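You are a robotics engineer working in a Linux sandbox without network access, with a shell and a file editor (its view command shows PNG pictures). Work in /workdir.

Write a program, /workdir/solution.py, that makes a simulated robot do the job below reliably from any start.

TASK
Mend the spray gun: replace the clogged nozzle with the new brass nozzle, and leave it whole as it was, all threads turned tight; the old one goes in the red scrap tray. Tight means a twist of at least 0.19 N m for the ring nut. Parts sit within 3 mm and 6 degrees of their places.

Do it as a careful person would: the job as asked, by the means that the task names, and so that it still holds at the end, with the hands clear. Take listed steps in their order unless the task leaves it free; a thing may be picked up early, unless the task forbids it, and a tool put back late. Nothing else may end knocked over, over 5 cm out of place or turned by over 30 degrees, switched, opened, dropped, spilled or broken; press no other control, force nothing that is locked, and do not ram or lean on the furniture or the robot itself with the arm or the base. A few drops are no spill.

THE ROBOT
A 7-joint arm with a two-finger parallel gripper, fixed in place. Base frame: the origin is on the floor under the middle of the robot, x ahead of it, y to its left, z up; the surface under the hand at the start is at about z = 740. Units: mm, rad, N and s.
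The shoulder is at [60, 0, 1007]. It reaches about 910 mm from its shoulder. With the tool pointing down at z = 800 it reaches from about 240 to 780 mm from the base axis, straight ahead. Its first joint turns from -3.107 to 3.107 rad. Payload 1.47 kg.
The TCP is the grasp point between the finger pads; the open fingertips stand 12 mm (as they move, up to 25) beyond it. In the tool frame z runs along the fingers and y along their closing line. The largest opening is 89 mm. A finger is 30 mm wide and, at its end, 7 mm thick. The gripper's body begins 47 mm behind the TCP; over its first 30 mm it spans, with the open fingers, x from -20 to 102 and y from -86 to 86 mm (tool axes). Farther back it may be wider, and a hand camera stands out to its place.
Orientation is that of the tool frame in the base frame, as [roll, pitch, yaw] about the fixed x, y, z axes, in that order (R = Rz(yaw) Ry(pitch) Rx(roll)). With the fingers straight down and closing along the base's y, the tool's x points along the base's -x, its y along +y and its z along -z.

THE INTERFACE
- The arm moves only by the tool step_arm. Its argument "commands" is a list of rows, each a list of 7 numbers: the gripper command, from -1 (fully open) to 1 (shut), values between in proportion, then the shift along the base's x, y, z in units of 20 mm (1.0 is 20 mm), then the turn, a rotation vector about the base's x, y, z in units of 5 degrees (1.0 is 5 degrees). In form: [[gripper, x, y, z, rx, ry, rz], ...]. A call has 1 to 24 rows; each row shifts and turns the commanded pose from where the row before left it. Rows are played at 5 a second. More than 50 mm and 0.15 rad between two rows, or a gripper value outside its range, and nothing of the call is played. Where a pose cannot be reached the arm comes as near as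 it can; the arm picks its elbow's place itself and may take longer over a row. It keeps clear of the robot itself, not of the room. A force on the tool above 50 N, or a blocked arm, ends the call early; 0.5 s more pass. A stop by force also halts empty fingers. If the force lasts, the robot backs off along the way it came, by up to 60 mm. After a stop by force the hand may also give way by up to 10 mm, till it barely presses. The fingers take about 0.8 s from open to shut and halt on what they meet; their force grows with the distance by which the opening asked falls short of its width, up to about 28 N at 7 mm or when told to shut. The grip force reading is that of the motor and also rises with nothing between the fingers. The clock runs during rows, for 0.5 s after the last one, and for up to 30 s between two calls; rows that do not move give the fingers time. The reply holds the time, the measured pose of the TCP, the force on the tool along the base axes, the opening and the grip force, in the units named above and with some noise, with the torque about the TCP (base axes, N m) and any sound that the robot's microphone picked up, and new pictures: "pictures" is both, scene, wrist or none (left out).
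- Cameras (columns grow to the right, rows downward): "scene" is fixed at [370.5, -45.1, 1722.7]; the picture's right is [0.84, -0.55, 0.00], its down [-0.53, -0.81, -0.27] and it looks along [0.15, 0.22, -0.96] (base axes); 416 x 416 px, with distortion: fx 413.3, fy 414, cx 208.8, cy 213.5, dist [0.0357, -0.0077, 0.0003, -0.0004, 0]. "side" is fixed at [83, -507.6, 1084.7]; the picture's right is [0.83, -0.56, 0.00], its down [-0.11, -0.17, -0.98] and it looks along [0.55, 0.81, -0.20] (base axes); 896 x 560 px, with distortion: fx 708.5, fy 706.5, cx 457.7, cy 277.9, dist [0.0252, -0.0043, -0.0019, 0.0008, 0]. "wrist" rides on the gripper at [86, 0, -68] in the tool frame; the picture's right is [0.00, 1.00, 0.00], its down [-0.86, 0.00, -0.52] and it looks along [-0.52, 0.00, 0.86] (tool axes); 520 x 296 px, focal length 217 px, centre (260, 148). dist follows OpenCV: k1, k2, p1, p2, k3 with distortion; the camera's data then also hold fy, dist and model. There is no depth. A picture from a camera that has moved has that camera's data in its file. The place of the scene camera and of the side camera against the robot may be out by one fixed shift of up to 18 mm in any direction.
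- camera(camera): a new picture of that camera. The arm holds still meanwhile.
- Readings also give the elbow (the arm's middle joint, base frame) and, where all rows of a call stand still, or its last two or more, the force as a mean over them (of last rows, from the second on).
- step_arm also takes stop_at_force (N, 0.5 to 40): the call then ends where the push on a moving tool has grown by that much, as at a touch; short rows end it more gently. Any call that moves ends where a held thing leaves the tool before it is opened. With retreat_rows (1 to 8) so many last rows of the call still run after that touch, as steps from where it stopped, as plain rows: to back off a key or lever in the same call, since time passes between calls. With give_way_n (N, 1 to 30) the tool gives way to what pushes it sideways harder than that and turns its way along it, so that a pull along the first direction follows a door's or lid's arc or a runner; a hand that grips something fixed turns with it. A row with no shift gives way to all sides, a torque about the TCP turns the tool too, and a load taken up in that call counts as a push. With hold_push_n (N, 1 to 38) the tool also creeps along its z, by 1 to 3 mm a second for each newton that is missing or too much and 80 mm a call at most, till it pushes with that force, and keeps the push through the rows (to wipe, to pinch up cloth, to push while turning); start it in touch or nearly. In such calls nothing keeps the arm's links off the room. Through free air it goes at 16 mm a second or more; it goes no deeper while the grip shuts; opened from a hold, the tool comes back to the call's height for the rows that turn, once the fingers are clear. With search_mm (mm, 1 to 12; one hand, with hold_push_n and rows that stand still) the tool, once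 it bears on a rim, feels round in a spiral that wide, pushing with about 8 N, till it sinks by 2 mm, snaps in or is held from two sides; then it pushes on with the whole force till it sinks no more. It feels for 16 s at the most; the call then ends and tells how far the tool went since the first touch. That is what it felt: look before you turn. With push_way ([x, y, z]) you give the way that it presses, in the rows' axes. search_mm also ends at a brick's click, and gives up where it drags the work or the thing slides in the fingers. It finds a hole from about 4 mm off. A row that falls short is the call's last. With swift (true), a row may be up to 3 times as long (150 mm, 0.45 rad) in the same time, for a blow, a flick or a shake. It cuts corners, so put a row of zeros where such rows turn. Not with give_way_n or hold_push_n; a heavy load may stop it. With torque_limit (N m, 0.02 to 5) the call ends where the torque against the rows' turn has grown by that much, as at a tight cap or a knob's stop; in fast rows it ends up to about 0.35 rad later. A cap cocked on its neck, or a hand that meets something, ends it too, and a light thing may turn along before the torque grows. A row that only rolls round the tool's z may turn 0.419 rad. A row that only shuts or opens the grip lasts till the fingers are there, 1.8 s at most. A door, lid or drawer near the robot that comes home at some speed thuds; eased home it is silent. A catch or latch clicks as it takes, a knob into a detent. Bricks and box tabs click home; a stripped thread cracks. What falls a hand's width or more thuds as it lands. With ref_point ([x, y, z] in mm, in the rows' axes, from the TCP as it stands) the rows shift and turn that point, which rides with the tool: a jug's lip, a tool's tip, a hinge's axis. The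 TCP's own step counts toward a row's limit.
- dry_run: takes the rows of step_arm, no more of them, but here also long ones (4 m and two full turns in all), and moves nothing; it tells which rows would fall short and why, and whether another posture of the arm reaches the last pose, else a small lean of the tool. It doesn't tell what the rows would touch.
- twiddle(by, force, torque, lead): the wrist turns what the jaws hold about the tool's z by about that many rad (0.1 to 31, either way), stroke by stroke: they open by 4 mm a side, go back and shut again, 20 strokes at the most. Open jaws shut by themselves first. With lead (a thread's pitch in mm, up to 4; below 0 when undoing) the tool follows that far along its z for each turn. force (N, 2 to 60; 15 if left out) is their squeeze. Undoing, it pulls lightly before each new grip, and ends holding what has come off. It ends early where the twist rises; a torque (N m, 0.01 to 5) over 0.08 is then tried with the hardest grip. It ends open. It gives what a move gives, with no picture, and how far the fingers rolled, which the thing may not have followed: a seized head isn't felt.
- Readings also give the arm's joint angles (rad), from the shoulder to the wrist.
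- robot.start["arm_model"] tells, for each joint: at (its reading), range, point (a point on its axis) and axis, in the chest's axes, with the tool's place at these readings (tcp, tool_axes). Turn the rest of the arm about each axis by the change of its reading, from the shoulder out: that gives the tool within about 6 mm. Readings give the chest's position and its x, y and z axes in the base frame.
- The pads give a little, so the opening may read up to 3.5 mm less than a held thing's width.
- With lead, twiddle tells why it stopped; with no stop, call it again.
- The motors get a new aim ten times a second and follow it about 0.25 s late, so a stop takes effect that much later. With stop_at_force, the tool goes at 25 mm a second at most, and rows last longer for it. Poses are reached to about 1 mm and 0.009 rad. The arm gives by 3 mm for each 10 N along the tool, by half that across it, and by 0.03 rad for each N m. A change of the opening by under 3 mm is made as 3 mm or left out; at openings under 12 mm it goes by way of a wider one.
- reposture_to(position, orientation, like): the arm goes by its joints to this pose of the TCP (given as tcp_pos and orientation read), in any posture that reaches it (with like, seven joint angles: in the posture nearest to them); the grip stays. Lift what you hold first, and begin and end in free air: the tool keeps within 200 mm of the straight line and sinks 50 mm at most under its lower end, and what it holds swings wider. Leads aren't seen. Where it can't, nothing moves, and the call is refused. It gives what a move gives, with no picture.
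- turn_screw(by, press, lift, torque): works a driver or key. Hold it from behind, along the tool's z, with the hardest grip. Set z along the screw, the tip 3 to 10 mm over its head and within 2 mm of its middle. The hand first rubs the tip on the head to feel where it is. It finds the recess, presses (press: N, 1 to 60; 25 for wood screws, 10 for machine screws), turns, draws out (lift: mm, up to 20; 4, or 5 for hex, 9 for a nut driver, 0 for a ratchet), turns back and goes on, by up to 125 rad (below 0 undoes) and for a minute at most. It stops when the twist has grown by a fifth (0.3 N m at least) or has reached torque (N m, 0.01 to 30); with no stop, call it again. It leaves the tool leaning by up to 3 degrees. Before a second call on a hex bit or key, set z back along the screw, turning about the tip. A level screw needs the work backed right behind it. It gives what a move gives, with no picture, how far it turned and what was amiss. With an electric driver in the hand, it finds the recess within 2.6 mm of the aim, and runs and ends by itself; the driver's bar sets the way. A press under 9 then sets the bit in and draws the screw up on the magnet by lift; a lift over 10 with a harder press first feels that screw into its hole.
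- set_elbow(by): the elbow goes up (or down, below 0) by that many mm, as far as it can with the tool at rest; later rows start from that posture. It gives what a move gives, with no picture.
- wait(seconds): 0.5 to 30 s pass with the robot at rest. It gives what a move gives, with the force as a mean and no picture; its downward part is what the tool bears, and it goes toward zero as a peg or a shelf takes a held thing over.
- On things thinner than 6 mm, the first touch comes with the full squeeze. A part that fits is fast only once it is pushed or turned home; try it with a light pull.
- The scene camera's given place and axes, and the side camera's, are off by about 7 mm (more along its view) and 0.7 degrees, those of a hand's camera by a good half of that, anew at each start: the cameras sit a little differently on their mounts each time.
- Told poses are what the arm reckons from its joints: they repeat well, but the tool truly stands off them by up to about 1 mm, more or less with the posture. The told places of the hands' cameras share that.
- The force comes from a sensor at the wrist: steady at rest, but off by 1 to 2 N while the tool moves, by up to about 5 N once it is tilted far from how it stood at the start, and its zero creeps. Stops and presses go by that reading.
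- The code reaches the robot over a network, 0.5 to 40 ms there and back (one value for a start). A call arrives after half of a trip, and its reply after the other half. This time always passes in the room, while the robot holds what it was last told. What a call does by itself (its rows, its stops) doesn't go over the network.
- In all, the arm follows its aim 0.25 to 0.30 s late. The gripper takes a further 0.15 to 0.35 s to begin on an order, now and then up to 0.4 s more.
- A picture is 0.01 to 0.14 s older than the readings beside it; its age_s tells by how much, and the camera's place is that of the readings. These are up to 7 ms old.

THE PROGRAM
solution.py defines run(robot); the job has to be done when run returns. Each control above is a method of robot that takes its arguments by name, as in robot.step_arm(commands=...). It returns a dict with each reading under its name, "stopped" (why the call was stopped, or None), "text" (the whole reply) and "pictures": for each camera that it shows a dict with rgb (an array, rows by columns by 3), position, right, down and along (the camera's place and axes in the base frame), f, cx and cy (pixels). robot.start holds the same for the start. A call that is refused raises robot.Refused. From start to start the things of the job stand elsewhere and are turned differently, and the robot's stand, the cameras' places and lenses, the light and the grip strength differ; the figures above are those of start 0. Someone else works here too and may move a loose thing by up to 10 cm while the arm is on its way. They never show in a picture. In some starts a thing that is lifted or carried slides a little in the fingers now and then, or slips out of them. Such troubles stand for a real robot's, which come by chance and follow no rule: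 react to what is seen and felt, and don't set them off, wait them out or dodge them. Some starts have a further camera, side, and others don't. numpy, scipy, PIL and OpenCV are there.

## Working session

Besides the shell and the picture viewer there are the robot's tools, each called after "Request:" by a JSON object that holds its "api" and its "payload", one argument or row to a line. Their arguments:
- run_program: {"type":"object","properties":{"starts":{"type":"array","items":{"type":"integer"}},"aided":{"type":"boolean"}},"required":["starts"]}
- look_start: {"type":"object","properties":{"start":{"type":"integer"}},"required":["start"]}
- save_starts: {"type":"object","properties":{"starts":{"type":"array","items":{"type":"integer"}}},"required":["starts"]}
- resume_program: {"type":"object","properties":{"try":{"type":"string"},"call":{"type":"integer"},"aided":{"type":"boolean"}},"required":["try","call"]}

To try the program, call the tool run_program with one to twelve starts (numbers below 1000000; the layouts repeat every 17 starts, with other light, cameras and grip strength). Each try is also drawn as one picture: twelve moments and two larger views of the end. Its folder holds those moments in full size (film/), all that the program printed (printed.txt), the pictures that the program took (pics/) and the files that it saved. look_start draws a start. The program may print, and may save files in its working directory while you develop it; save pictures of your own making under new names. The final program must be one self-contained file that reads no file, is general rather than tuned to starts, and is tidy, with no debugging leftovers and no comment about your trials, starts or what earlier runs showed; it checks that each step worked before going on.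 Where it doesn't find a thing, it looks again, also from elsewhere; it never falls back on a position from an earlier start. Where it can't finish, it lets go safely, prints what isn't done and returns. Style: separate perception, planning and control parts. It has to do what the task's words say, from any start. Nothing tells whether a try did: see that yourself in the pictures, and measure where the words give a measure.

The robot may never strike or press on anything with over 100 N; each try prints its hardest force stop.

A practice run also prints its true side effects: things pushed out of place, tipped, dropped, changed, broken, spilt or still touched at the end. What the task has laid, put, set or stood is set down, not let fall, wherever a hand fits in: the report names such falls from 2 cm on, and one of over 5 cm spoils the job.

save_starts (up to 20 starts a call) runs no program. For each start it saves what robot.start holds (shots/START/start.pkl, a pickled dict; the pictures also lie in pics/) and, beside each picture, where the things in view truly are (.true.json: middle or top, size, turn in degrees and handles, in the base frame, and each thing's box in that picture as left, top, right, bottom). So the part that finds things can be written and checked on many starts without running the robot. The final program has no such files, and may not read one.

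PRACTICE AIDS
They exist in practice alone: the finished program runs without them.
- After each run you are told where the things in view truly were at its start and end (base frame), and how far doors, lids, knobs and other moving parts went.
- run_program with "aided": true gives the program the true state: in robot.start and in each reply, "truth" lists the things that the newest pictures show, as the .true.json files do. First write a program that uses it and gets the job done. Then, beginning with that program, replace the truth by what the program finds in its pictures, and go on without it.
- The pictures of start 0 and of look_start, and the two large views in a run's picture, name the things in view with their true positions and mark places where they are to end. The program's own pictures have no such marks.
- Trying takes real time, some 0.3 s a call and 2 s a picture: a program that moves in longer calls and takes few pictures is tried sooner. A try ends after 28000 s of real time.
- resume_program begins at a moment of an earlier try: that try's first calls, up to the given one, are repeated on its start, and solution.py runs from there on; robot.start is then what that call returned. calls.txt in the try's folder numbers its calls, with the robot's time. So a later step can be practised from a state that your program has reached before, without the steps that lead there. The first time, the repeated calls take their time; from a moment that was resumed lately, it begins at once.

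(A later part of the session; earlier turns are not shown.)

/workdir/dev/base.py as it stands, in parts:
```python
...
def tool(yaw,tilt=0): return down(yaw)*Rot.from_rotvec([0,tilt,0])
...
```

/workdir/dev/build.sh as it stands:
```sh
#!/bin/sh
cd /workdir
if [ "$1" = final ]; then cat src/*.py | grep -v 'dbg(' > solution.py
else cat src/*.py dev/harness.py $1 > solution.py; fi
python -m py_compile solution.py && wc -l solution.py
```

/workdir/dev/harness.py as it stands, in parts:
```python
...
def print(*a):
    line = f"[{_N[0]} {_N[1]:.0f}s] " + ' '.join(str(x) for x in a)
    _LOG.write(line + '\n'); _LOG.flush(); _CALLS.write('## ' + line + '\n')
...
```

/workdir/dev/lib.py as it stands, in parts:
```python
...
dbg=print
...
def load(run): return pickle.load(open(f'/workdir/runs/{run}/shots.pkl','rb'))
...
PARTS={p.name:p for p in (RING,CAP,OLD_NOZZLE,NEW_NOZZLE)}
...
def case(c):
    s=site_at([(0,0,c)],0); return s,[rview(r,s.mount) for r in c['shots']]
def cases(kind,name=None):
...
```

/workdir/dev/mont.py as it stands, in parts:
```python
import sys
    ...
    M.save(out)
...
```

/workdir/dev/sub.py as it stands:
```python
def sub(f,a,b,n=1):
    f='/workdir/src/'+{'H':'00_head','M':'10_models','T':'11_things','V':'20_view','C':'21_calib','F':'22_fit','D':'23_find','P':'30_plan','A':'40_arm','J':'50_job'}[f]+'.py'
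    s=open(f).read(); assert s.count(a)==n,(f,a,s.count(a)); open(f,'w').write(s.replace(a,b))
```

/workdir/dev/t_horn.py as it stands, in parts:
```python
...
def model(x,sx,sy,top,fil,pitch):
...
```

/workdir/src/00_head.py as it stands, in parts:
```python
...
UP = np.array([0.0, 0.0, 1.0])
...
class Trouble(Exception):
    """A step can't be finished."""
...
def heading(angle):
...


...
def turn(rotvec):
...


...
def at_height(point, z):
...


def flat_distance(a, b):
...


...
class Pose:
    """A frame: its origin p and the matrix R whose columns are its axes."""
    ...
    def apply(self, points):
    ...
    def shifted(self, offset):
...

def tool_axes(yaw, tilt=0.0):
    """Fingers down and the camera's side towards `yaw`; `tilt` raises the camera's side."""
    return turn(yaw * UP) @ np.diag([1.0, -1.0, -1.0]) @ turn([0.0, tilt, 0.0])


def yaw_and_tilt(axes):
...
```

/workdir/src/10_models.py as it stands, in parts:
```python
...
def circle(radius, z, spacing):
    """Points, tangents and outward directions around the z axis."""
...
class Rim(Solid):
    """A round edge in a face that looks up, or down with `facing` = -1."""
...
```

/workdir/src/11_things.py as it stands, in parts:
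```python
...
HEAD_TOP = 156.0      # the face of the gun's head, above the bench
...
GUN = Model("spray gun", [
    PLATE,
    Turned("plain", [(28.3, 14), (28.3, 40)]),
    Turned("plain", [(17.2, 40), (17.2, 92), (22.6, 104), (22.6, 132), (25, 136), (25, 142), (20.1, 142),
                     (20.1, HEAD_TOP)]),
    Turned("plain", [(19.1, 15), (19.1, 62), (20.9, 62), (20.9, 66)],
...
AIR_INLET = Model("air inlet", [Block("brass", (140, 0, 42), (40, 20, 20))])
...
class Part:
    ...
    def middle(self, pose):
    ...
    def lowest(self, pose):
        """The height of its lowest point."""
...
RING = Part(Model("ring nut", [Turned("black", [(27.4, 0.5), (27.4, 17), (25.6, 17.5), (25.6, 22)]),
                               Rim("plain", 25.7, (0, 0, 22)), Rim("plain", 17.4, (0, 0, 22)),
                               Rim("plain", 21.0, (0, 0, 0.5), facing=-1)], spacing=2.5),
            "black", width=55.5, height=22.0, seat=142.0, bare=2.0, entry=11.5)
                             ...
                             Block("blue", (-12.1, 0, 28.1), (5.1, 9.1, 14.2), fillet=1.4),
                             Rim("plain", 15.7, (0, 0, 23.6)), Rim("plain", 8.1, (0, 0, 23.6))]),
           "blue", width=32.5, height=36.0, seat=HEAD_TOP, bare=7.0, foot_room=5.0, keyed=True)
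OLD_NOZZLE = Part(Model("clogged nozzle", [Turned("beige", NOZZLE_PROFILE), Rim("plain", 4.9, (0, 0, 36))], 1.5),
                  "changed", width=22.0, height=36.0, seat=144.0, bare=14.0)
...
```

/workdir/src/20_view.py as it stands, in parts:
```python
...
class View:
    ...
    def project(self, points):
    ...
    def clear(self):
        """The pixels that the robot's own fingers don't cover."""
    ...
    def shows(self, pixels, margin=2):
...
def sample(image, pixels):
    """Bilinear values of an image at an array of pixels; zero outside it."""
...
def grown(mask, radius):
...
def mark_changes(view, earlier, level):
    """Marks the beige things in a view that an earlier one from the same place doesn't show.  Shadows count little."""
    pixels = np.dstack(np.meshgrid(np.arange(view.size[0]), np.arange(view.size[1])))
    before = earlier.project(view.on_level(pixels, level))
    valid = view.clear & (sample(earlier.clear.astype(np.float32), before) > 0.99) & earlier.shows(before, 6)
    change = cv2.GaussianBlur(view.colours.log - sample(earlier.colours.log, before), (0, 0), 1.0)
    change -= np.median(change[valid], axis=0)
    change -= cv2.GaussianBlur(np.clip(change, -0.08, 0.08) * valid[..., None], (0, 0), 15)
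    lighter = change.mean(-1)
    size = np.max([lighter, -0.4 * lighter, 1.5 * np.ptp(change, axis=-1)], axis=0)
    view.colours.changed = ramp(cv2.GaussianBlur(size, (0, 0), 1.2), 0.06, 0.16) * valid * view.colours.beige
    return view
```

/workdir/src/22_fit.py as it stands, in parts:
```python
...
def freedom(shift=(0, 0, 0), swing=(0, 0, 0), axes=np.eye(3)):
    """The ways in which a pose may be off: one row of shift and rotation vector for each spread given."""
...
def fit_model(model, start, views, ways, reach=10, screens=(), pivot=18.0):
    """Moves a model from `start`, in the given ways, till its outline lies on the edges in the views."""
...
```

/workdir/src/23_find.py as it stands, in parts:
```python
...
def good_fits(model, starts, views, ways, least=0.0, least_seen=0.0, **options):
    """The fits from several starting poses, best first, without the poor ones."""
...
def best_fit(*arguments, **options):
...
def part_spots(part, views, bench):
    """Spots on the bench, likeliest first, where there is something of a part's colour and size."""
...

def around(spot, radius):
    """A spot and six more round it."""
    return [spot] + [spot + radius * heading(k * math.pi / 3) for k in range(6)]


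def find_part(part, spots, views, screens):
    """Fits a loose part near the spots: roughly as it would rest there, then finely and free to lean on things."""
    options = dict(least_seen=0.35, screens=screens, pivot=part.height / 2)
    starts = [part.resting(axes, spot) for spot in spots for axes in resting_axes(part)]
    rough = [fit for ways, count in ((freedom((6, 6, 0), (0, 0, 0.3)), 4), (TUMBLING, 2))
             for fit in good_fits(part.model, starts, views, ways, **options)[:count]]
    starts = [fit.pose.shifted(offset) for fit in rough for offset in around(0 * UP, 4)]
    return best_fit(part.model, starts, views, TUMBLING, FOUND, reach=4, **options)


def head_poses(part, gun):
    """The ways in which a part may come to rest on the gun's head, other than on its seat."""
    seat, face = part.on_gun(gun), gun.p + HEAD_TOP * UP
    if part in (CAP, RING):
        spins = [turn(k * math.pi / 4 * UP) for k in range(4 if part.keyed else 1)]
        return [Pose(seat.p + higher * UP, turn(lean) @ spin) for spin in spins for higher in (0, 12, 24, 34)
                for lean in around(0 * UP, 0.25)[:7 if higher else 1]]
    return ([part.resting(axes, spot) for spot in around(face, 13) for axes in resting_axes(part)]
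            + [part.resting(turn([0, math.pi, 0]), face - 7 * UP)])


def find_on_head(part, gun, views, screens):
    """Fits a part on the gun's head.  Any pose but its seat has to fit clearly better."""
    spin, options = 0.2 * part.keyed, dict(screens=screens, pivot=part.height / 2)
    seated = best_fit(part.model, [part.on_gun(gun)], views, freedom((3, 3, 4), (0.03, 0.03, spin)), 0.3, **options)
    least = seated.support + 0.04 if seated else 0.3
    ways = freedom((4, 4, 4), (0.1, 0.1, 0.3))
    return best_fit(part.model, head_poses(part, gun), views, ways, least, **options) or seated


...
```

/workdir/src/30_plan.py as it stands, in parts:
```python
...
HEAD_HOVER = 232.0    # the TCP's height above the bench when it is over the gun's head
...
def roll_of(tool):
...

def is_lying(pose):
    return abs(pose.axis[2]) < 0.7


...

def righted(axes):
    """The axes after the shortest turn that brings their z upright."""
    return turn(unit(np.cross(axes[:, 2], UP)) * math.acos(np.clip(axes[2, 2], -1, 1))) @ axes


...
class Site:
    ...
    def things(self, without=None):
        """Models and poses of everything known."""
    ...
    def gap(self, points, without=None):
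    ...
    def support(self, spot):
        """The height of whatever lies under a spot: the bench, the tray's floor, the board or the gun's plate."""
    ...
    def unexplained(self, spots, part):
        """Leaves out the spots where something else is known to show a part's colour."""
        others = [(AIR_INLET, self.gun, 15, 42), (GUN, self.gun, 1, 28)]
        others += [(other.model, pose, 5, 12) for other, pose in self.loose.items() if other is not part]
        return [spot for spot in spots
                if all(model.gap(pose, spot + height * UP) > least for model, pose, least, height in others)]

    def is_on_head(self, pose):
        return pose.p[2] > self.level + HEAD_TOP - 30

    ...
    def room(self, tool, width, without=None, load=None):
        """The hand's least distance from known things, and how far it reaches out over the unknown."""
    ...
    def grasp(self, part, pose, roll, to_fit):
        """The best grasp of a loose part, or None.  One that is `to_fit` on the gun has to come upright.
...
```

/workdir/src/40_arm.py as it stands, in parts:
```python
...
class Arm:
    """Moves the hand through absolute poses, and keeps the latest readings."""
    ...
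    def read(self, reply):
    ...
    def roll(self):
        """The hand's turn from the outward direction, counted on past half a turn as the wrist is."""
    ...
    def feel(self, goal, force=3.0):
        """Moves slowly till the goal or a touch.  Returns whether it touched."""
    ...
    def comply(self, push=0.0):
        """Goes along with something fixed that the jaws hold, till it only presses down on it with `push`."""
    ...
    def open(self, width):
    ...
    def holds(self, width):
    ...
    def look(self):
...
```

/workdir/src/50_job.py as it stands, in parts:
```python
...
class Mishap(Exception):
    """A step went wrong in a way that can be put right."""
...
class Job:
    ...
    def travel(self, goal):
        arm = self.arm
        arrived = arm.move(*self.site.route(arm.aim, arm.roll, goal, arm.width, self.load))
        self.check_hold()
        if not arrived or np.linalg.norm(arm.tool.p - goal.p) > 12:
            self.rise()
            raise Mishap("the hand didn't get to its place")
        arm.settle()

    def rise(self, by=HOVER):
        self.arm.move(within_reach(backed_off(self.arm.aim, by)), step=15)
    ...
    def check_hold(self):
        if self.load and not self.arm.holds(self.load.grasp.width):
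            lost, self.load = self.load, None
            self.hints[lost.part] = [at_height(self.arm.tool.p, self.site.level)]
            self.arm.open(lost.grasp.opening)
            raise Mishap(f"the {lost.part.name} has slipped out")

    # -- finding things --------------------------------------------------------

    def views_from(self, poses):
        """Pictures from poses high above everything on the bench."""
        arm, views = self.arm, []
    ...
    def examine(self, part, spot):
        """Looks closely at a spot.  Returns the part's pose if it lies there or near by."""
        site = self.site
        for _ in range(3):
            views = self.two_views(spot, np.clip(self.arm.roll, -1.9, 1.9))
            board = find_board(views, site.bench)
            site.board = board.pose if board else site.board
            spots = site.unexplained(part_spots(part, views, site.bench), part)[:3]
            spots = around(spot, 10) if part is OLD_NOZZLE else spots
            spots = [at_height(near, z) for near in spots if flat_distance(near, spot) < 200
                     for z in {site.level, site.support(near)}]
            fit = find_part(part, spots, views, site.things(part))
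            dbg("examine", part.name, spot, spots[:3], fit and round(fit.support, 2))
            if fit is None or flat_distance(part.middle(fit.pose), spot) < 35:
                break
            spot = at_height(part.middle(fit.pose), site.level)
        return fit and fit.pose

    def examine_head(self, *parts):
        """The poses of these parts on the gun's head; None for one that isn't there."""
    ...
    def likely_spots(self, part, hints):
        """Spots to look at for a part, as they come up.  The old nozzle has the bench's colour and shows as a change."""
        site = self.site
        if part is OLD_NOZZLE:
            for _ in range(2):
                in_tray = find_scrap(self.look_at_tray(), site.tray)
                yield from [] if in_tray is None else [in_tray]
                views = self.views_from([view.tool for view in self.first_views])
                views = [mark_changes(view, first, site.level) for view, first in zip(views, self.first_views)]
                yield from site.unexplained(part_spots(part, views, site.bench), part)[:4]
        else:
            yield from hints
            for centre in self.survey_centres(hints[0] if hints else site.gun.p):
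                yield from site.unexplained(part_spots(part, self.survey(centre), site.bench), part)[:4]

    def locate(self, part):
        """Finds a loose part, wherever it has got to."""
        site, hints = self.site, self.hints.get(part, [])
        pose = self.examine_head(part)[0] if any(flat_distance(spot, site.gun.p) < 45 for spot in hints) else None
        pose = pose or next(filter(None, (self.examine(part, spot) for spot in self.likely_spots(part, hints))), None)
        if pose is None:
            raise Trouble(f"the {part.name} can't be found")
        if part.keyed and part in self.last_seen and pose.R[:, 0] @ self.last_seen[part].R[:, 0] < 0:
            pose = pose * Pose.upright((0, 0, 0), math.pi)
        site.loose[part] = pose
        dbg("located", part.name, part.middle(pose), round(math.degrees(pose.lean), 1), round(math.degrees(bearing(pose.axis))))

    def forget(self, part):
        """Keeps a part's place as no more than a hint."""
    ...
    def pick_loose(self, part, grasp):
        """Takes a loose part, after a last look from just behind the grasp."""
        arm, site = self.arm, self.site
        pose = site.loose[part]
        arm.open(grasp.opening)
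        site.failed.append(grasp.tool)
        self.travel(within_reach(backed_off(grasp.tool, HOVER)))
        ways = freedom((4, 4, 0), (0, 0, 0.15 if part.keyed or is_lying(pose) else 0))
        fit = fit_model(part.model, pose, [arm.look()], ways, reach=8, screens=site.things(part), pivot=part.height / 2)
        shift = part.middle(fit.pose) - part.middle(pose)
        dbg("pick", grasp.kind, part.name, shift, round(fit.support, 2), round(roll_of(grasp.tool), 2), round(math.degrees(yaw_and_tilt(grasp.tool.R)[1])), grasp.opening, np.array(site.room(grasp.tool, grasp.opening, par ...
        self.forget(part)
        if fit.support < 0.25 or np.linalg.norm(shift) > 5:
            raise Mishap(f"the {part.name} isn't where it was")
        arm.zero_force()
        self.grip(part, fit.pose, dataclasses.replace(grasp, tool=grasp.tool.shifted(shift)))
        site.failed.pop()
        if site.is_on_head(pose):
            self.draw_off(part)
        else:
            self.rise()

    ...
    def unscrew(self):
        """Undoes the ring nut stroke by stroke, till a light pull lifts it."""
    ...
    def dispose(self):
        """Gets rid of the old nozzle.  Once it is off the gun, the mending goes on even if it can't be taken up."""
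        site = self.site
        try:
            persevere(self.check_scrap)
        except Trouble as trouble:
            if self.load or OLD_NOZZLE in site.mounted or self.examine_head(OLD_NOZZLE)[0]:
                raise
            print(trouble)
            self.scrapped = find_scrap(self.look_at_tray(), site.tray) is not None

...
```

View /workdir/pics/a.png

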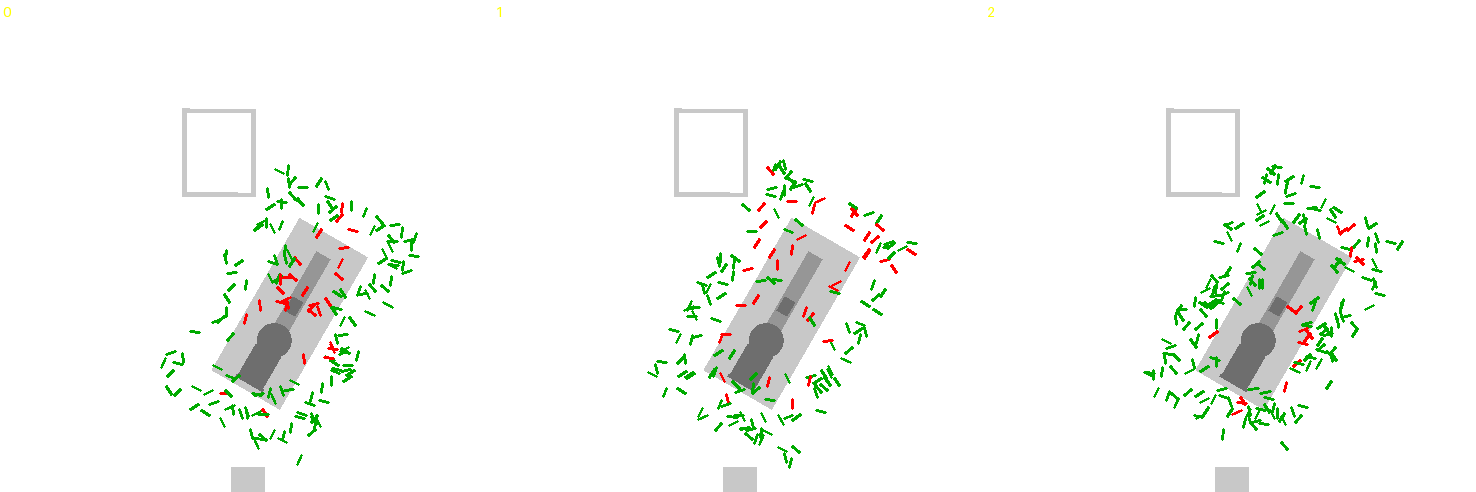

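```bash
cd /workdir && cat > /tmp/e2.py <<'E'
exec(open('/workdir/dev/sub.py').read())
sub('T','''Rim("plain", 15.7, (0, 0, 23.6)), Rim("plain", 8.1, (0, 0, 23.6))]),''','''Rim("plain", 15.7, (0, 0, 23.6)), Rim("plain", 8.1, (0, 0, 23.6)),
                             Rim("plain", 11.4, (0, 0, 0), facing=-1)]),''')
sub('V','''    valid = view.clear & (sample(earlier.clear.astype(np.float32), before) > 0.99) & earlier.shows(before, 6)
''','''    usable = earlier.clear & ~grown(np.maximum(earlier.colours.black, earlier.colours.blue) > 0.5, 2)
    valid = view.clear & (sample(usable.astype(np.float32), before) > 0.99) & earlier.shows(before, 6)
''')
sub('D','''def around(spot, radius):
    """A spot and six more round it."""
    return [spot] + [spot + radius * heading(k * math.pi / 3) for k in range(6)]
''','''def around(spot, step, rings=1):
    """A spot and more in rings round it, all about a step apart."""
    return [spot] + [spot + ring * step * heading(k * math.pi / 3 / ring)
                     for ring in range(1, rings + 1) for k in range(6 * ring)]


def scattered(pose, step):
    return [Pose(p, pose.R) for p in around(pose.p, step)]
''')
sub('D','''    rough = [fit for ways, count in ((freedom((6, 6, 0), (0, 0, 0.3)), 4), (TUMBLING, 2))
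             for fit in good_fits(part.model, starts, views, ways, **options)[:count]]
    starts = [fit.pose.shifted(offset) for fit in rough for offset in around(0 * UP, 4)]
    return best_fit(part.model, starts, views, TUMBLING, FOUND, reach=4, **options)
''','''    starts = [start for ways, count in ((freedom((6, 6, 0), (0, 0, 0.3)), 4), (TUMBLING, 3))
              for fit in good_fits(part.model, starts, views, ways, **options)[:count]
              for start in scattered(fit.pose, 4)]
    fits = good_fits(part.model, starts, views, TUMBLING, FOUND, reach=4, **options)
    return next((fit for fit in fits if part.lowest(fit.pose) > min(spot[2] for spot in spots) - 6), None)


def find_again(part, pose, view, screens):
    """Fits a part where it is expected to lie."""
    ways = freedom((4, 4, 0), (0, 0, 0.15 if part.keyed or is_lying(pose) else 0))
    return best_fit(part.model, scattered(pose, 3), [view], ways, 0.25, reach=4, screens=screens, pivot=part.height / 2)
''')
sub('D','''        return [Pose(seat.p + higher * UP, turn(lean) @ spin) for spin in spins for higher in (0, 12, 24, 34)
                for lean in around(0 * UP, 0.25)[:7 if higher else 1]]
''','''        poses = [Pose(seat.p + higher * UP, turn(lean) @ spin) for spin in spins for higher in (0, 12, 24, 34)
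                 for lean in around(0 * UP, 0.25)[:7 if higher else 1]]
        hooked = [(turn(lean * np.cross(UP, heading(side))), face + 20 * heading(side) + higher * UP)
                  for side in np.arange(12) * math.pi / 6 for lean, higher in ((0.6, 28), (1.15, 20))]
        return poses + [Pose(middle - part.height / 2 * axes[:, 2], axes) for axes, middle in hooked if part is RING]
''')
sub('D','''def find_on_head(part, gun, views, screens):
    """Fits a part on the gun's head.  Any pose but its seat has to fit clearly better."""
    spin, options = 0.2 * part.keyed, dict(screens=screens, pivot=part.height / 2)
''','''def is_bare(gun, view):
    """Whether the face of the gun's head is smooth all round, with nothing on it."""
    colours = sample(view.colours.log, view.project(gun.apply(circle(14.5, HEAD_TOP, 1.2)[0])))
    return np.abs(colours - np.roll(colours, 3, axis=0)).max() < 0.22


def find_on_head(part, gun, views, screens):
    """Fits a part on the gun's head.  Any pose but its seat has to fit clearly better."""
    if all(is_bare(gun, view) for view in views):
        return None
    spin, options = 0.2 * part.keyed, dict(least_seen=0.35, screens=screens, pivot=part.height / 2)
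''')
sub('J','''            spots = site.unexplained(part_spots(part, views, site.bench), part)[:3]
            spots = around(spot, 10) if part is OLD_NOZZLE else spots
            spots = [at_height(near, z) for near in spots if flat_distance(near, spot) < 200
                     for z in {site.level, site.support(near)}]
            fit = find_part(part, spots, views, site.things(part))
            dbg("examine", part.name, spot, spots[:3], fit and round(fit.support, 2))
''','''            fits = (find_part(part, spots, views, site.things(part)) for spots in site.places_near(spot, part, views))
            fit = next(filter(None, fits), None)
            dbg("examine", part.name, spot, fit and round(fit.support, 2))
''')
sub('P','''    def is_on_head(self, pose):''','''    def places_near(self, spot, part, views):
        """Groups of spots at which to try a part's model, nearest first.  The old nozzle has no telling colour."""
        spots = sorted(self.unexplained(part_spots(part, views, self.bench), part)[:4],
                       key=lambda near: flat_distance(near, spot))
        groups = [around(spot, 12, 2)] if part is OLD_NOZZLE else [[near] for near in spots]
        return [[at_height(near, z) for near in group for z in {self.level, self.support(near)}]
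                for group in groups if flat_distance(group[0], spot) < 200]

    def is_on_head(self, pose):''')
sub('P','''        """Leaves out the spots where something else is known to show a part's colour."""
        others = [(AIR_INLET, self.gun, 15, 42), (GUN, self.gun, 1, 28)]
        others += [(other.model, pose, 5, 12) for other, pose in self.loose.items() if other is not part]
        return [spot for spot in spots
                if all(model.gap(pose, spot + height * UP) > least for model, pose, least, height in others)]
''','''        """Leaves out the spots where something else is known to be, and puts last those in a loose part's shadow."""
        def distance(spot):
            return min((other.model.gap(pose, spot + 12 * UP) for other, pose in self.loose.items()
                        if other is not part), default=math.inf)

        spots = [spot for spot in spots if AIR_INLET.gap(self.gun, spot + 42 * UP) > 15
                 and GUN.gap(self.gun, spot + 28 * UP) > 1 and distance(spot) > 5]
        return sorted(spots, key=lambda spot: -min(distance(spot), 40))
''')
sub('J','''        """Spots to look at for a part, as they come up.  The old nozzle has the bench's colour and shows as a change."""
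        site = self.site
        if part is OLD_NOZZLE:
''','''        """Spots to look at for a part, as they come up.  The old nozzle shows only as a change on the bench."""
        site = self.site
        yield from hints
        if part is OLD_NOZZLE:
''')
sub('J','''                yield from site.unexplained(part_spots(part, views, site.bench), part)[:4]
        else:
            yield from hints
''','''                yield from site.unexplained(part_spots(part, views, site.bench), part)[:6]
        else:
''')
sub('J','''flat_distance(spot, site.gun.p) < 45 for spot in hints) else None''','''flat_distance(spot, site.gun.p) < 130 for spot in hints) else None''')
sub('J','''        arm = self.arm
        for _ in range(4):
            arm.comply()
            bound = arm.feel(Pose(at_height(arm.aim.p, self.site.gun.p[2] + HEAD_HOVER), arm.aim.R), force=5.0)
            self.check_hold()
            if not bound or arm.tool.p[2] > self.site.gun.p[2] + HEAD_HOVER - 8:
                return
        raise Trouble(f"the {part.name} is stuck on the gun")
''','''        arm, start, top = self.arm, self.arm.tool.p[2], self.site.gun.p[2] + HEAD_HOVER
        for _ in range(4):
            arm.comply()
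            bound = arm.feel(Pose(at_height(arm.aim.p, top), arm.aim.R), force=5.0)
            self.check_hold()
            if not bound or arm.tool.p[2] > top - 8:
                return
            if part is RING and arm.tool.p[2] < start + 1.0:
                self.unscrew()
        arm.comply()
        self.let_go("is stuck on the gun")
''')
sub('J','''        if self.load and not self.arm.holds(self.load.grasp.width):
            lost, self.load = self.load, None
            self.hints[lost.part] = [at_height(self.arm.tool.p, self.site.level)]
            self.arm.open(lost.grasp.opening)
            raise Mishap(f"the {lost.part.name} has slipped out")
''','''        if self.load and not self.arm.holds(self.load.grasp.width):
            self.let_go("has slipped out")

    def let_go(self, why):
        """Opens the jaws and gives up the load, which then has to be looked for."""
        lost, self.load = self.load, None
        self.hints[lost.part] = [at_height(self.arm.tool.p, self.site.level)]
        self.arm.open(lost.grasp.opening)
        raise Mishap(f"the {lost.part.name} {why}")
''')
sub('J','''        ways = freedom((4, 4, 0), (0, 0, 0.15 if part.keyed or is_lying(pose) else 0))
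        fit = fit_model(part.model, pose, [arm.look()], ways, reach=8, screens=site.things(part), pivot=part.height / 2)
        shift = part.middle(fit.pose) - part.middle(pose)
        dbg("pick", grasp.kind, part.name, shift, round(fit.support, 2), round(roll_of(grasp.tool), 2), round(math.degrees(yaw_and_tilt(grasp.tool.R)[1])), grasp.opening, np.array(site.room(grasp.tool, grasp.opening, part)))
        self.forget(part)
        if fit.support < 0.25 or np.linalg.norm(shift) > 5:
            raise Mishap(f"the {part.name} isn't where it was")
''','''        fit = find_again(part, pose, arm.look(), site.things(part))
        self.forget(part)
        shift = fit and part.middle(fit.pose) - part.middle(pose)
        dbg("pick", grasp.kind, part.name, shift if fit else np.zeros(3), fit and round(fit.support, 2), round(roll_of(grasp.tool), 2), round(math.degrees(yaw_and_tilt(grasp.tool.R)[1])), grasp.opening, np.array(site.room(grasp.tool, grasp.opening, part)))
        if fit is None or np.linalg.norm(shift) > 5:
            raise Mishap(f"the {part.name} isn't where it was")
''')
# is_lying is needed by the perception too
s=open('/workdir/src/30_plan.py').read()
a=s.index('def is_lying'); b=s.index('def righted'); block=s[a:b]
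open('/workdir/src/30_plan.py','w').write(s[:a]+s[b:])
sub('H','def tool_axes(',block+'def tool_axes(')
E
python /tmp/e2.py; cd dev; cat > t_bench2.py <<'E'
from lib import *
import lib
from multiprocessing import Pool
def head(kc):
    k,c=kc; s,V=case(c); s.gun=Pose(c['spot'],turn(0*UP)@s.gun.R); out=[]
    on={n for n,t in c['all'].items() if t and t['centre'][2]>850}
    for name,part in PARTS.items():
        s.mounted=[PARTS[n] for n in on if n!=name]; s.loose={}
        if name in on and name!=k[3]: continue
        f=find_on_head(part,s.gun,V,s.things(part))
        out.append((k[:2],name,name in on,f and (f.support,f.seen,np.linalg.norm(part.middle(f.pose)-c['all'][name]['centre']-[0,0,s.level-740]),math.degrees(f.pose.lean)),tuple(sorted(n[:4] for n in on)),
                    max(float(np.abs((q:=sample(v.colours.log, v.project(s.gun.apply(circle(14.5, HEAD_TOP, 1.2)[0]))))-np.roll(q,3,axis=0)).max()) for v in V)))
    return out
if __name__=='__main__':
    C=cases('head'); keys=[k for i,k in enumerate(C) if i%4==0 or k[3][:4]=='clog' or C[k]['truth']['centre'][2]<850]
    out=[r for o in Pool(2).map(head,[(k,C[k]) for k in keys],2) for r in o]
    for name in PARTS:
        P=[r for r in out if r[1]==name and r[2]]; N=[r for r in out if r[1]==name and not r[2]]
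        print(name,'there',len(P),'missed',[r[0] for r in P if not r[3] or r[3][2]>3],'min sup/seen',np.min([r[3][:2] for r in P if r[3]],0),'| absent',len(N),'false',[(r[0],np.array(r[3]),r[4]) for r in N if r[3]])
    print('bare',max(r[5] for r in out if not r[4]),'not',min(r[5] for r in out if r[4]))
E
time OMP_NUM_THREADS=1 timeout 570 python t_bench2.py
```

```text
ring nut there 11 missed [] min sup/seen [0.52 0.7 ] | absent 28 false []
air cap there 11 missed [] min sup/seen [0.49 0.75] | absent 25 false []
clogged nozzle there 5 missed [] min sup/seen [0.38 0.66] | absent 39 false [(('015_start0', 128), array([  0.35,   0.56, 316.2 ,  98.3 ]), ('bras',)), (('015_start5', 159), array([  0.34,   0.59, 292.61,  87.98]), ('bras',)), (('016_start2', 129), array([  0.31,   0.6 , 340.69,  86.04]), ('bras',)), (('016_start4', 136), array([  0.35,   0.54, 299.83,  85.86]), ('bras',)), (('016_start6', 125), array([  0.31,   0.59, 283.64,  84.71]), ('bras',)), (('017_start10', 138), array([  0.37,   0.37, 298.08,  90.97]), ('bras',)), (('017_start11', 187), array([  0.33,   0.49, 349.47,  95.85]), ('air ', 'bras')), (('017_start13', 161), array([  0.31,   0.63, 278.82,   2.99]), ('bras',)), (('017_start14', 135), array([  0.39,   0.39, 296.44,  94.61]), ('bras',)), (('018_start23', 153), array([  0.43,   0.36, 281.15,  90.87]), ('bras',)), (('018_start28', 251), array([  0.43,   0.38, 332.69,  94.82]), ('bras',)), (('018_start28', 343), array([  0.31,   0.39, 349.7 ,   3.01]), ('air ', 'bras', 'ring')), (('018_start31', 186), array([  0.35,   0.41, 312.24,  98.76]), ('air ', 'bras')), (('018_start32', 147), array([  0.33,   0.6 , 293.24,  13.44]), ('bras',)), (('018_start32', 161), array([  0.33,   0.59, 294.76,  86.75]), ('bras',)), (('020_start38', 193), array([  0.31,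   0.41, 291.26,   1.32]), ('air ', 'bras', 'ring'))]
brass nozzle there 10 missed [] min sup/seen [0.58 0.67] | absent 14 false []
bare 0.07149457931518555 not 0.6936416625976562
real	2m54.075s
user	5m41.902s
sys	0m0.509s
```

```bash
cd /workdir && cat > /tmp/e3.py <<'E'
exec(open('/workdir/dev/sub.py').read())
sub('J','''        pose = self.examine_head(part)[0] if any(flat_distance(spot, site.gun.p) < 130 for spot in hints) else None
''','''        near_head = site.has_place_for(part) and any(flat_distance(spot, site.gun.p) < 130 for spot in hints)
        pose = self.examine_head(part)[0] if near_head else None
''')
sub('J','''            if self.load or OLD_NOZZLE in site.mounted or self.examine_head(OLD_NOZZLE)[0]:
''','''            if self.load or site.has_place_for(OLD_NOZZLE) and self.examine_head(OLD_NOZZLE)[0]:
''')
sub('P','''    def is_on_head(self, pose):''','''    def has_place_for(self, part):
        """Whether a part could be on the gun's head, with no other part in its seat."""
        return all(other is part or other.seat != part.seat for other in self.mounted)

    def is_on_head(self, pose):''')
E
python /tmp/e3.py; grep -n "seat=" src/11_things.py; cat > dev/x_drop3.py <<'E'


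# ---- stress: let parts go over the head's edge, or early in a carry ----
_S = dict(job=None, load=None, count=None, rng=None, per={})
_SEED, _P_HEAD, _P_BENCH = 1, 0.7, 0.35
_play = Arm.play
def _release(self, load, poses):
    rows = self.rows(poses) + [[0.0] * 7] * 3
    for row in rows[max(len(poses) - 1, 0) if _S['fly'] else len(poses) + 1:]: row[0] = float(np.clip(1 - 2 * (load.grasp.width + 10) / 89, -1, 1))
    _S['per'][load.part] = _S['per'].get(load.part, 0) + 1
    self.read(self.robot.step_arm(commands=rows))
    self.read(self.robot.step_arm(commands=[[1.0] + [0.0] * 6]))
    t = next((t for t in self.reply.get('truth') or [] if t['name'] == load.part.name), None)
    print('DROP', load.part.name, self.tool.p, '->', t and (t['centre'], t['yaw'], t['tilt']))
    self.aim = self.tool; _S['count'] = None
    return False
def _stress(self, poses, **options):
    job, rng = _S['job'], _S['rng']
    load = job.load if job else None
    if load is None or load.part in job.site.mounted or self.jaws != 1 or options or not poses:
        return _play(self, poses, **options)
    if _S['load'] is not load:
        _S['load'] = load
        off = flat_distance(self.aim.p, job.site.gun.p) < 20 and self.aim.p[2] > job.site.level + 150
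        if off and self.aim.p[2] < job.site.level + 220: _S['load'] = None; return _play(self, poses, **options)
        n = _S['per'].get(load.part, 0); _S['fly'] = not off; _S['count'] = None
        if off and n < 1 and rng.random() < _P_HEAD:
            return _release(self, load, [self.aim.shifted(rng.uniform(3, 14) * heading(rng.uniform(0, 6.3)) - rng.uniform(0, 10) * UP)])
        if not off and n < 2 and rng.random() < _P_BENCH * (2 if load.part is OLD_NOZZLE else 1): _S['count'] = rng.uniform(30, 330)
    if _S['count'] is None: return _play(self, poses, **options)
    way = np.cumsum([np.linalg.norm(b.p - a.p) for a, b in zip([self.aim, *poses], poses)])
    if way[-1] < _S['count']:
        _S['count'] -= way[-1]
        return _play(self, poses, **options)
    return _release(self, load, poses[:min(int(np.searchsorted(way, _S['count'])) + 1, 20)])
Arm.play = _stress
_init = Job.__init__
def _init2(self, robot):
    _init(self, robot); _S['job'] = self
    _S['rng'] = np.random.default_rng(int(np.asarray(robot.start['pictures']['wrist']['rgb'], float).sum()) + _SEED)
Job.__init__ = _init2
E
dev/build.sh dev/x_drop3.py; df -h /workdir | tail -1
```

```text
72:            "black", width=55.5, height=22.0, seat=142.0, bare=2.0, entry=11.5)
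78:           "blue", width=32.5, height=36.0, seat=HEAD_TOP, bare=7.0, foot_room=5.0, keyed=True)
80:                  "changed", width=22.0, height=36.0, seat=144.0, bare=14.0)
83:                  "brass", width=22.0, height=36.0, seat=144.0, bare=14.0)
2000 solution.py
/dev/vda        252G  4.2G   77G   6% /
```

Request:
{"api": "run_program", "payload": {
  "starts": [40,41,42,43,44,45,46,47,48,49,50,51],
  "aided": true
}}

```text
start 40: the program ran to its end; ended at 320 s after 162 calls; force stops 0; side effects: none; picture: runs/021_start40/film.png
truly, at the start (base frame, mm): plaster spray gun middle [640.0, 231.0, 818.0], turned -123.0 degrees; brass nozzle middle [555.0, 459.0, 758.0], turned -75.0 degrees; air cap middle [662.0, 265.0, 914.0], turned -123.0 degrees; ring nut middle [662.0, 265.0, 893.0], turned -123.0 degrees; clogged nozzle middle [662.0, 265.0, 902.0], turned -123.0 degrees; gun scrap top [569.0, 29.0, 744.0], turned -90.0 degrees; red scrap tray middle [569.0, 29.0, 752.0], turned -90.0 degrees
truly, at the end (base frame, mm): plaster spray gun middle [640.0, 231.0, 818.0], turned -123.0 degrees; brass nozzle middle [763.0, 308.0, 751.0], turned -154.0 degrees; air cap middle [508.0, 387.0, 757.0], turned 133.0 degrees; ring nut middle [531.0, 315.0, 751.0], turned 165.0 degrees; clogged nozzle middle [571.0, 29.0, 762.0], turned -155.0 degrees; gun scrap top [569.0, 29.0, 744.0], turned -90.0 degrees; spray gun leaflet middle [876.0, 217.0, 873.0], turned -87.0 degrees; spares board middle [585.0, 504.0, 751.0], turned -55.0 degrees; red scrap tray middle [569.0, 29.0, 752.0], turned -90.0 degrees

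start 41: the program ran to its end; ended at 532 s after 271 calls; force stops 0; side effects: none; picture: runs/021_start41/film.png
truly, at the start (base frame, mm): plaster spray gun middle [547.0, 184.0, 818.0], turned -153.0 degrees; brass nozzle middle [607.0, 401.0, 758.0], turned -63.0 degrees; air cap middle [583.0, 203.0, 914.0], turned -153.0 degrees; ring nut middle [583.0, 203.0, 893.0], turned -153.0 degrees; clogged nozzle middle [583.0, 203.0, 902.0], turned -153.0 degrees; gun scrap top [587.0, -26.0, 744.0], turned -90.0 degrees
truly, at the end (base frame, mm): plaster spray gun middle [547.0, 184.0, 818.0], turned -153.0 degrees; brass nozzle middle [583.0, 203.0, 902.0], turned -176.0 degrees; air cap middle [584.0, 202.0, 914.0], turned -152.0 degrees; ring nut middle [583.0, 203.0, 893.0], turned 50.0 degrees; clogged nozzle middle [587.0, -27.0, 762.0], turned -175.0 degrees; gun scrap top [587.0, -26.0, 744.0], turned -90.0 degrees; red scrap tray middle [587.0, -26.0, 752.0], turned -90.0 degrees; spray gun leaflet middle [847.0, 151.0, 873.0], turned -77.0 degrees; blue work shorts middle [744.0, -277.0, 773.0], its own corners (two of the hem, then the upper outer ends) [[734.0, -322.0, 741.0], [863.0, -313.0, 741.0], [862.0, -209.0, 746.0], [714.0, -183.0, 742.0]], the middle of its top edge [820.0, -256.0, 741.0], 18% lying open

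start 42: the program ran to its end; ended at 619 s after 288 calls; force stops 0; side effects: none; picture: runs/021_start42/film.png
truly, at the start (base frame, mm): plaster spray gun middle [634.0, -220.0, 818.0], turned -60.0 degrees; brass nozzle middle [611.0, 92.0, 758.0], turned -176.0 degrees; air cap middle [614.0, -185.0, 914.0], turned -60.0 degrees; ring nut middle [614.0, -185.0, 893.0], turned -60.0 degrees; clogged nozzle middle [614.0, -185.0, 902.0], turned -60.0 degrees; gun scrap top [541.0, -428.0, 744.0], turned -90.0 degrees; spares board middle [580.0, 25.0, 751.0], turned -90.0 degrees
truly, at the end (base frame, mm): plaster spray gun middle [634.0, -220.0, 818.0], turned -60.0 degrees; brass nozzle middle [614.0, -185.0, 902.0], turned -119.0 degrees; air cap middle [614.0, -185.0, 914.0], turned -59.0 degrees; ring nut middle [614.0, -185.0, 893.0], turned 98.0 degrees; clogged nozzle middle [540.0, -433.0, 755.0], turned 148.0 degrees; gun scrap top [541.0, -432.0, 744.0], turned -88.0 degrees; red scrap tray middle [541.0, -432.0, 752.0], turned -88.0 degrees; blue work shorts middle [744.0, -677.0, 773.0], its own corners (two of the hem, then the upper outer ends) [[734.0, -722.0, 741.0], [863.0, -713.0, 741.0], [862.0, -609.0, 746.0], [714.0, -583.0, 742.0]], the middle of its top edge [820.0, -656.0, 741.0], 18% lying open; spray gun leaflet middle [880.0, -256.0, 873.0], turned -97.0 degrees

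start 43: the program ran to its end; ended at 635 s after 314 calls; force stops 0; side effects: none; picture: runs/021_start43/film.png
truly, at the start (base frame, mm): plaster spray gun middle [648.0, -35.0, 818.0], turned -74.0 degrees; brass nozzle middle [714.0, 207.0, 751.0], turned -97.0 degrees; air cap middle [636.0, 4.0, 914.0], turned -74.0 degrees; ring nut middle [636.0, 4.0, 893.0], turned -74.0 degrees; clogged nozzle middle [636.0, 4.0, 902.0], turned -74.0 degrees; gun scrap top [610.0, -290.0, 744.0], turned -61.0 degrees
truly, at the end (base frame, mm): plaster spray gun middle [647.0, -35.0, 818.0], turned -74.0 degrees; brass nozzle middle [636.0, 4.0, 902.0], turned -135.0 degrees; air cap middle [636.0, 3.0, 914.0], turned -74.0 degrees; ring nut middle [636.0, 4.0, 893.0], turned 91.0 degrees; clogged nozzle middle [613.0, -292.0, 762.0], turned -75.0 degrees; gun scrap top [610.0, -290.0, 744.0], turned -61.0 degrees; red scrap tray middle [610.0, -290.0, 752.0], turned -61.0 degrees; spray gun leaflet middle [885.0, -157.0, 873.0], turned -81.0 degrees; blue work shorts middle [794.0, -527.0, 773.0], its own corners (two of the hem, then the upper outer ends) [[784.0, -572.0, 741.0], [913.0, -563.0, 741.0], [912.0, -459.0, 746.0], [764.0, -433.0, 742.0]], the middle of its top edge [870.0, -506.0, 741.0], 18% lying open

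start 44: the program ran to its end; ended at 560 s after 266 calls; force stops 0; side effects: none; picture: runs/021_start44/film.png
truly, at the start (base frame, mm): plaster spray gun middle [487.0, 155.0, 818.0], turned -76.0 degrees; brass nozzle middle [616.0, 422.0, 767.0], turned 172.0 degrees; air cap middle [477.0, 194.0, 914.0], turned -76.0 degrees; ring nut middle [477.0, 194.0, 893.0], turned -76.0 degrees; clogged nozzle middle [477.0, 194.0, 902.0], turned -76.0 degrees; gun scrap top [522.0, -77.0, 744.0], turned -129.0 degrees; spares board middle [579.0, 390.0, 751.0], turned -89.0 degrees
truly, at the end (base frame, mm): plaster spray gun middle [487.0, 155.0, 818.0], turned -76.0 degrees; brass nozzle middle [478.0, 194.0, 902.0], turned 113.0 degrees; air cap middle [477.0, 194.0, 914.0], turned -77.0 degrees; ring nut middle [477.0, 194.0, 893.0], turned -36.0 degrees; clogged nozzle middle [521.0, -75.0, 762.0], turned -77.0 degrees; gun scrap top [522.0, -77.0, 744.0], turned -129.0 degrees; red scrap tray middle [522.0, -77.0, 752.0], turned -129.0 degrees; blue work shorts middle [744.0, -327.0, 773.0], its own corners (two of the hem, then the upper outer ends) [[734.0, -372.0, 741.0], [863.0, -363.0, 741.0], [862.0, -259.0, 746.0], [714.0, -233.0, 742.0]], the middle of its top edge [820.0, -306.0, 741.0], 18% lying open; spray gun leaflet middle [865.0, 121.0, 873.0], turned -83.0 degrees

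start 45: the program ran to its end; ended at 236 s after 122 calls; force stops 0; side effects: none; picture: runs/021_start45/film.png
truly, at the start (base frame, mm): plaster spray gun middle [727.0, 134.0, 818.0], turned -84.0 degrees; brass nozzle middle [614.0, 452.0, 751.0], turned 173.0 degrees; air cap middle [722.0, 174.0, 914.0], turned -84.0 degrees; ring nut middle [722.0, 174.0, 893.0], turned -84.0 degrees; clogged nozzle middle [722.0, 174.0, 902.0], turned -84.0 degrees; gun scrap top [647.0, -129.0, 744.0], turned -93.0 degrees
truly, at the end (base frame, mm): plaster spray gun middle [727.0, 134.0, 818.0], turned -84.0 degrees; brass nozzle middle [614.0, 452.0, 751.0], turned 173.0 degrees; air cap middle [725.0, 166.0, 922.0], turned -91.0 degrees; ring nut middle [591.0, 100.0, 751.0], turned -147.0 degrees; clogged nozzle middle [723.0, 174.0, 902.0], turned -84.0 degrees; gun scrap top [647.0, -129.0, 744.0], turned -93.0 degrees; spray gun leaflet middle [948.0, 136.0, 873.0], turned -94.0 degrees; spares board middle [605.0, 368.0, 751.0], turned -97.0 degrees; red scrap tray middle [647.0, -129.0, 752.0], turned -93.0 degrees

start 46: the program ran to its end; ended at 461 s after 234 calls; force stops 0; side effects: none; picture: runs/021_start46/film.png
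truly, at the start (base frame, mm): plaster spray gun middle [572.0, 149.0, 818.0], turned -69.0 degrees; brass nozzle middle [615.0, 436.0, 767.0], turned 94.0 degrees; air cap middle [557.0, 187.0, 914.0], turned -69.0 degrees; ring nut middle [557.0, 187.0, 893.0], turned -69.0 degrees; clogged nozzle middle [557.0, 187.0, 902.0], turned -69.0 degrees; gun scrap top [533.0, -62.0, 744.0], turned -77.0 degrees
truly, at the end (base frame, mm): plaster spray gun middle [572.0, 149.0, 818.0], turned -69.0 degrees; brass nozzle middle [558.0, 187.0, 902.0], turned 72.0 degrees; air cap middle [557.0, 187.0, 914.0], turned -68.0 degrees; ring nut middle [557.0, 187.0, 893.0], turned 128.0 degrees; clogged nozzle middle [534.0, -63.0, 762.0], turned -100.0 degrees; gun scrap top [533.0, -62.0, 744.0], turned -77.0 degrees; red scrap tray middle [533.0, -62.0, 752.0], turned -77.0 degrees; spray gun leaflet middle [814.0, 61.0, 873.0], turned -82.0 degrees; blue work shorts middle [744.0, -327.0, 773.0], its own corners (two of the hem, then the upper outer ends) [[734.0, -372.0, 741.0], [863.0, -363.0, 741.0], [862.0, -259.0, 746.0], [714.0, -233.0, 742.0]], the middle of its top edge [820.0, -306.0, 741.0], 18% lying open

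start 47: the program ran to its end; ended at 730 s after 358 calls; force stops 0; side effects: none; picture: runs/021_start47/film.png
truly, at the start (base frame, mm): plaster spray gun middle [568.0, 190.0, 818.0], turned -52.0 degrees; brass nozzle middle [539.0, 408.0, 751.0], turned 115.0 degrees; air cap middle [543.0, 222.0, 914.0], turned -52.0 degrees; ring nut middle [543.0, 222.0, 893.0], turned -52.0 degrees; clogged nozzle middle [543.0, 222.0, 902.0], turned -52.0 degrees; gun scrap top [603.0, -14.0, 744.0], turned -83.0 degrees
truly, at the end (base frame, mm): plaster spray gun middle [574.0, 202.0, 818.0], turned -59.0 degrees; brass nozzle middle [554.0, 237.0, 902.0], turned -4.0 degrees; air cap middle [554.0, 238.0, 914.0], turned -60.0 degrees; ring nut middle [384.0, 11.0, 751.0], turned -34.0 degrees; gun scrap top [603.0, -14.0, 744.0], turned -83.0 degrees; red scrap tray middle [603.0, -14.0, 752.0], turned -83.0 degrees

start 48: the program ran to its end; ended at 1180 s after 515 calls; force stops 0; side effects: gun clogged was dropped, not set down; picture: runs/021_start48/film.png
truly, at the start (base frame, mm): plaster spray gun middle [519.0, 157.0, 818.0], turned -90.0 degrees; brass nozzle middle [554.0, 348.0, 758.0], turned 131.0 degrees; air cap middle [519.0, 197.0, 914.0], turned -90.0 degrees; ring nut middle [519.0, 197.0, 893.0], turned -90.0 degrees; clogged nozzle middle [519.0, 197.0, 902.0], turned -90.0 degrees; gun scrap top [548.0, -73.0, 744.0], turned -121.0 degrees; red scrap tray middle [548.0, -73.0, 752.0], turned -121.0 degrees
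truly, at the end (base frame, mm): plaster spray gun middle [519.0, 157.0, 818.0], turned -90.0 degrees; brass nozzle middle [520.0, 197.0, 902.0], turned 75.0 degrees; air cap middle [519.0, 197.0, 914.0], turned -90.0 degrees; ring nut middle [127.0, 181.0, 57.0], turned -79.0 degrees; clogged nozzle middle [795.0, 272.0, 751.0], turned -164.0 degrees; gun scrap top [548.0, -73.0, 744.0], turned -121.0 degrees; spares board middle [535.0, 413.0, 751.0], turned -72.0 degrees

start 49: the program ran to its end; ended at 497 s after 241 calls; force stops 0; side effects: none; picture: runs/021_start49/film.png
truly, at the start (base frame, mm): plaster spray gun middle [683.0, -59.0, 818.0], turned -52.0 degrees; brass nozzle middle [582.0, 238.0, 758.0], turned 10.0 degrees; air cap middle [658.0, -27.0, 914.0], turned -52.0 degrees; ring nut middle [658.0, -27.0, 893.0], turned -52.0 degrees; clogged nozzle middle [658.0, -27.0, 902.0], turned -52.0 degrees; gun scrap top [621.0, -281.0, 744.0], turned -86.0 degrees
truly, at the end (base frame, mm): plaster spray gun middle [683.0, -59.0, 818.0], turned -52.0 degrees; brass nozzle middle [190.0, -81.0, 57.0], turned -32.0 degrees; air cap middle [489.0, 51.0, 758.0], turned -52.0 degrees; ring nut middle [515.0, -74.0, 751.0], turned -100.0 degrees; clogged nozzle middle [622.0, -281.0, 762.0], turned -81.0 degrees; gun scrap top [621.0, -281.0, 744.0], turned -86.0 degrees; spares board middle [628.0, 184.0, 751.0], turned -95.0 degrees

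start 50: the program ran to its end; ended at 477 s after 237 calls; force stops 0; side effects: gun nozzle on the floor; picture: runs/021_start50/film.png
truly, at the start (base frame, mm): plaster spray gun middle [547.0, 150.0, 818.0], turned -130.0 degrees; brass nozzle middle [659.0, 324.0, 758.0], turned -163.0 degrees; air cap middle [573.0, 182.0, 914.0], turned -130.0 degrees; ring nut middle [573.0, 182.0, 893.0], turned -130.0 degrees; clogged nozzle middle [573.0, 182.0, 902.0], turned -130.0 degrees; gun scrap top [565.0, -67.0, 744.0], turned -85.0 degrees; red scrap tray middle [565.0, -67.0, 752.0], turned -85.0 degrees
truly, at the end (base frame, mm): plaster spray gun middle [547.0, 150.0, 818.0], turned -130.0 degrees; brass nozzle middle [1248.0, 612.0, 12.0], turned 149.0 degrees; air cap middle [415.0, 225.0, 758.0], turned -128.0 degrees; ring nut middle [720.0, -103.0, 751.0], turned -10.0 degrees; clogged nozzle middle [563.0, -67.0, 762.0], turned -160.0 degrees; gun scrap top [564.0, -67.0, 744.0], turned -84.0 degrees

start 51: the program ran to its end; ended at 477 s after 233 calls; force stops 0; side effects: none; picture: runs/021_start51/film.png
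truly, at the start (base frame, mm): plaster spray gun middle [517.0, 159.0, 818.0], turned -79.0 degrees; brass nozzle middle [545.0, 429.0, 758.0], turned 88.0 degrees; air cap middle [510.0, 199.0, 914.0], turned -79.0 degrees; ring nut middle [510.0, 199.0, 893.0], turned -79.0 degrees; clogged nozzle middle [510.0, 199.0, 902.0], turned -79.0 degrees; gun scrap top [587.0, -76.0, 744.0], turned -80.0 degrees; spares board middle [577.0, 365.0, 751.0], turned -85.0 degrees
truly, at the end (base frame, mm): plaster spray gun middle [517.0, 159.0, 818.0], turned -79.0 degrees; brass nozzle middle [510.0, 198.0, 902.0], turned 47.0 degrees; air cap middle [509.0, 198.0, 914.0], turned -79.0 degrees; ring nut middle [510.0, 199.0, 893.0], turned -155.0 degrees; clogged nozzle middle [587.0, -74.0, 755.0], turned -55.0 degrees; gun scrap top [587.0, -76.0, 744.0], turned -80.0 degrees; red scrap tray middle [587.0, -76.0, 752.0], turned -80.0 degrees; blue work shorts middle [744.0, -326.0, 773.0], its own corners (two of the hem, then the upper outer ends) [[734.0, -372.0, 741.0], [863.0, -363.0, 741.0], [862.0, -259.0, 746.0], [714.0, -233.0, 742.0]], the middle of its top edge [820.0, -306.0, 741.0], 18% lying open; spray gun leaflet middle [882.0, 157.0, 873.0], turned -85.0 degrees
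truly, parts that move: brown carton left bottom flap turns from 90 (shut) to 0 (open) degrees: 0 at the start, 0 to 0 on the way, 0 at the end; brown carton front bottom flap turns from 90 (shut) to 0 (open) degrees: 0 at the start, 0 to 0 on the way, 0 at the end; brown carton back bottom flap turns from 90 (shut) to 0 (open) degrees: 0 at the start, 0 to 0 on the way, 0 at the end; brown carton right bottom flap turns from 90 (shut) to 0 (open) degrees: -0 at the start, -0 to -0 on the way, -0 at the end
```

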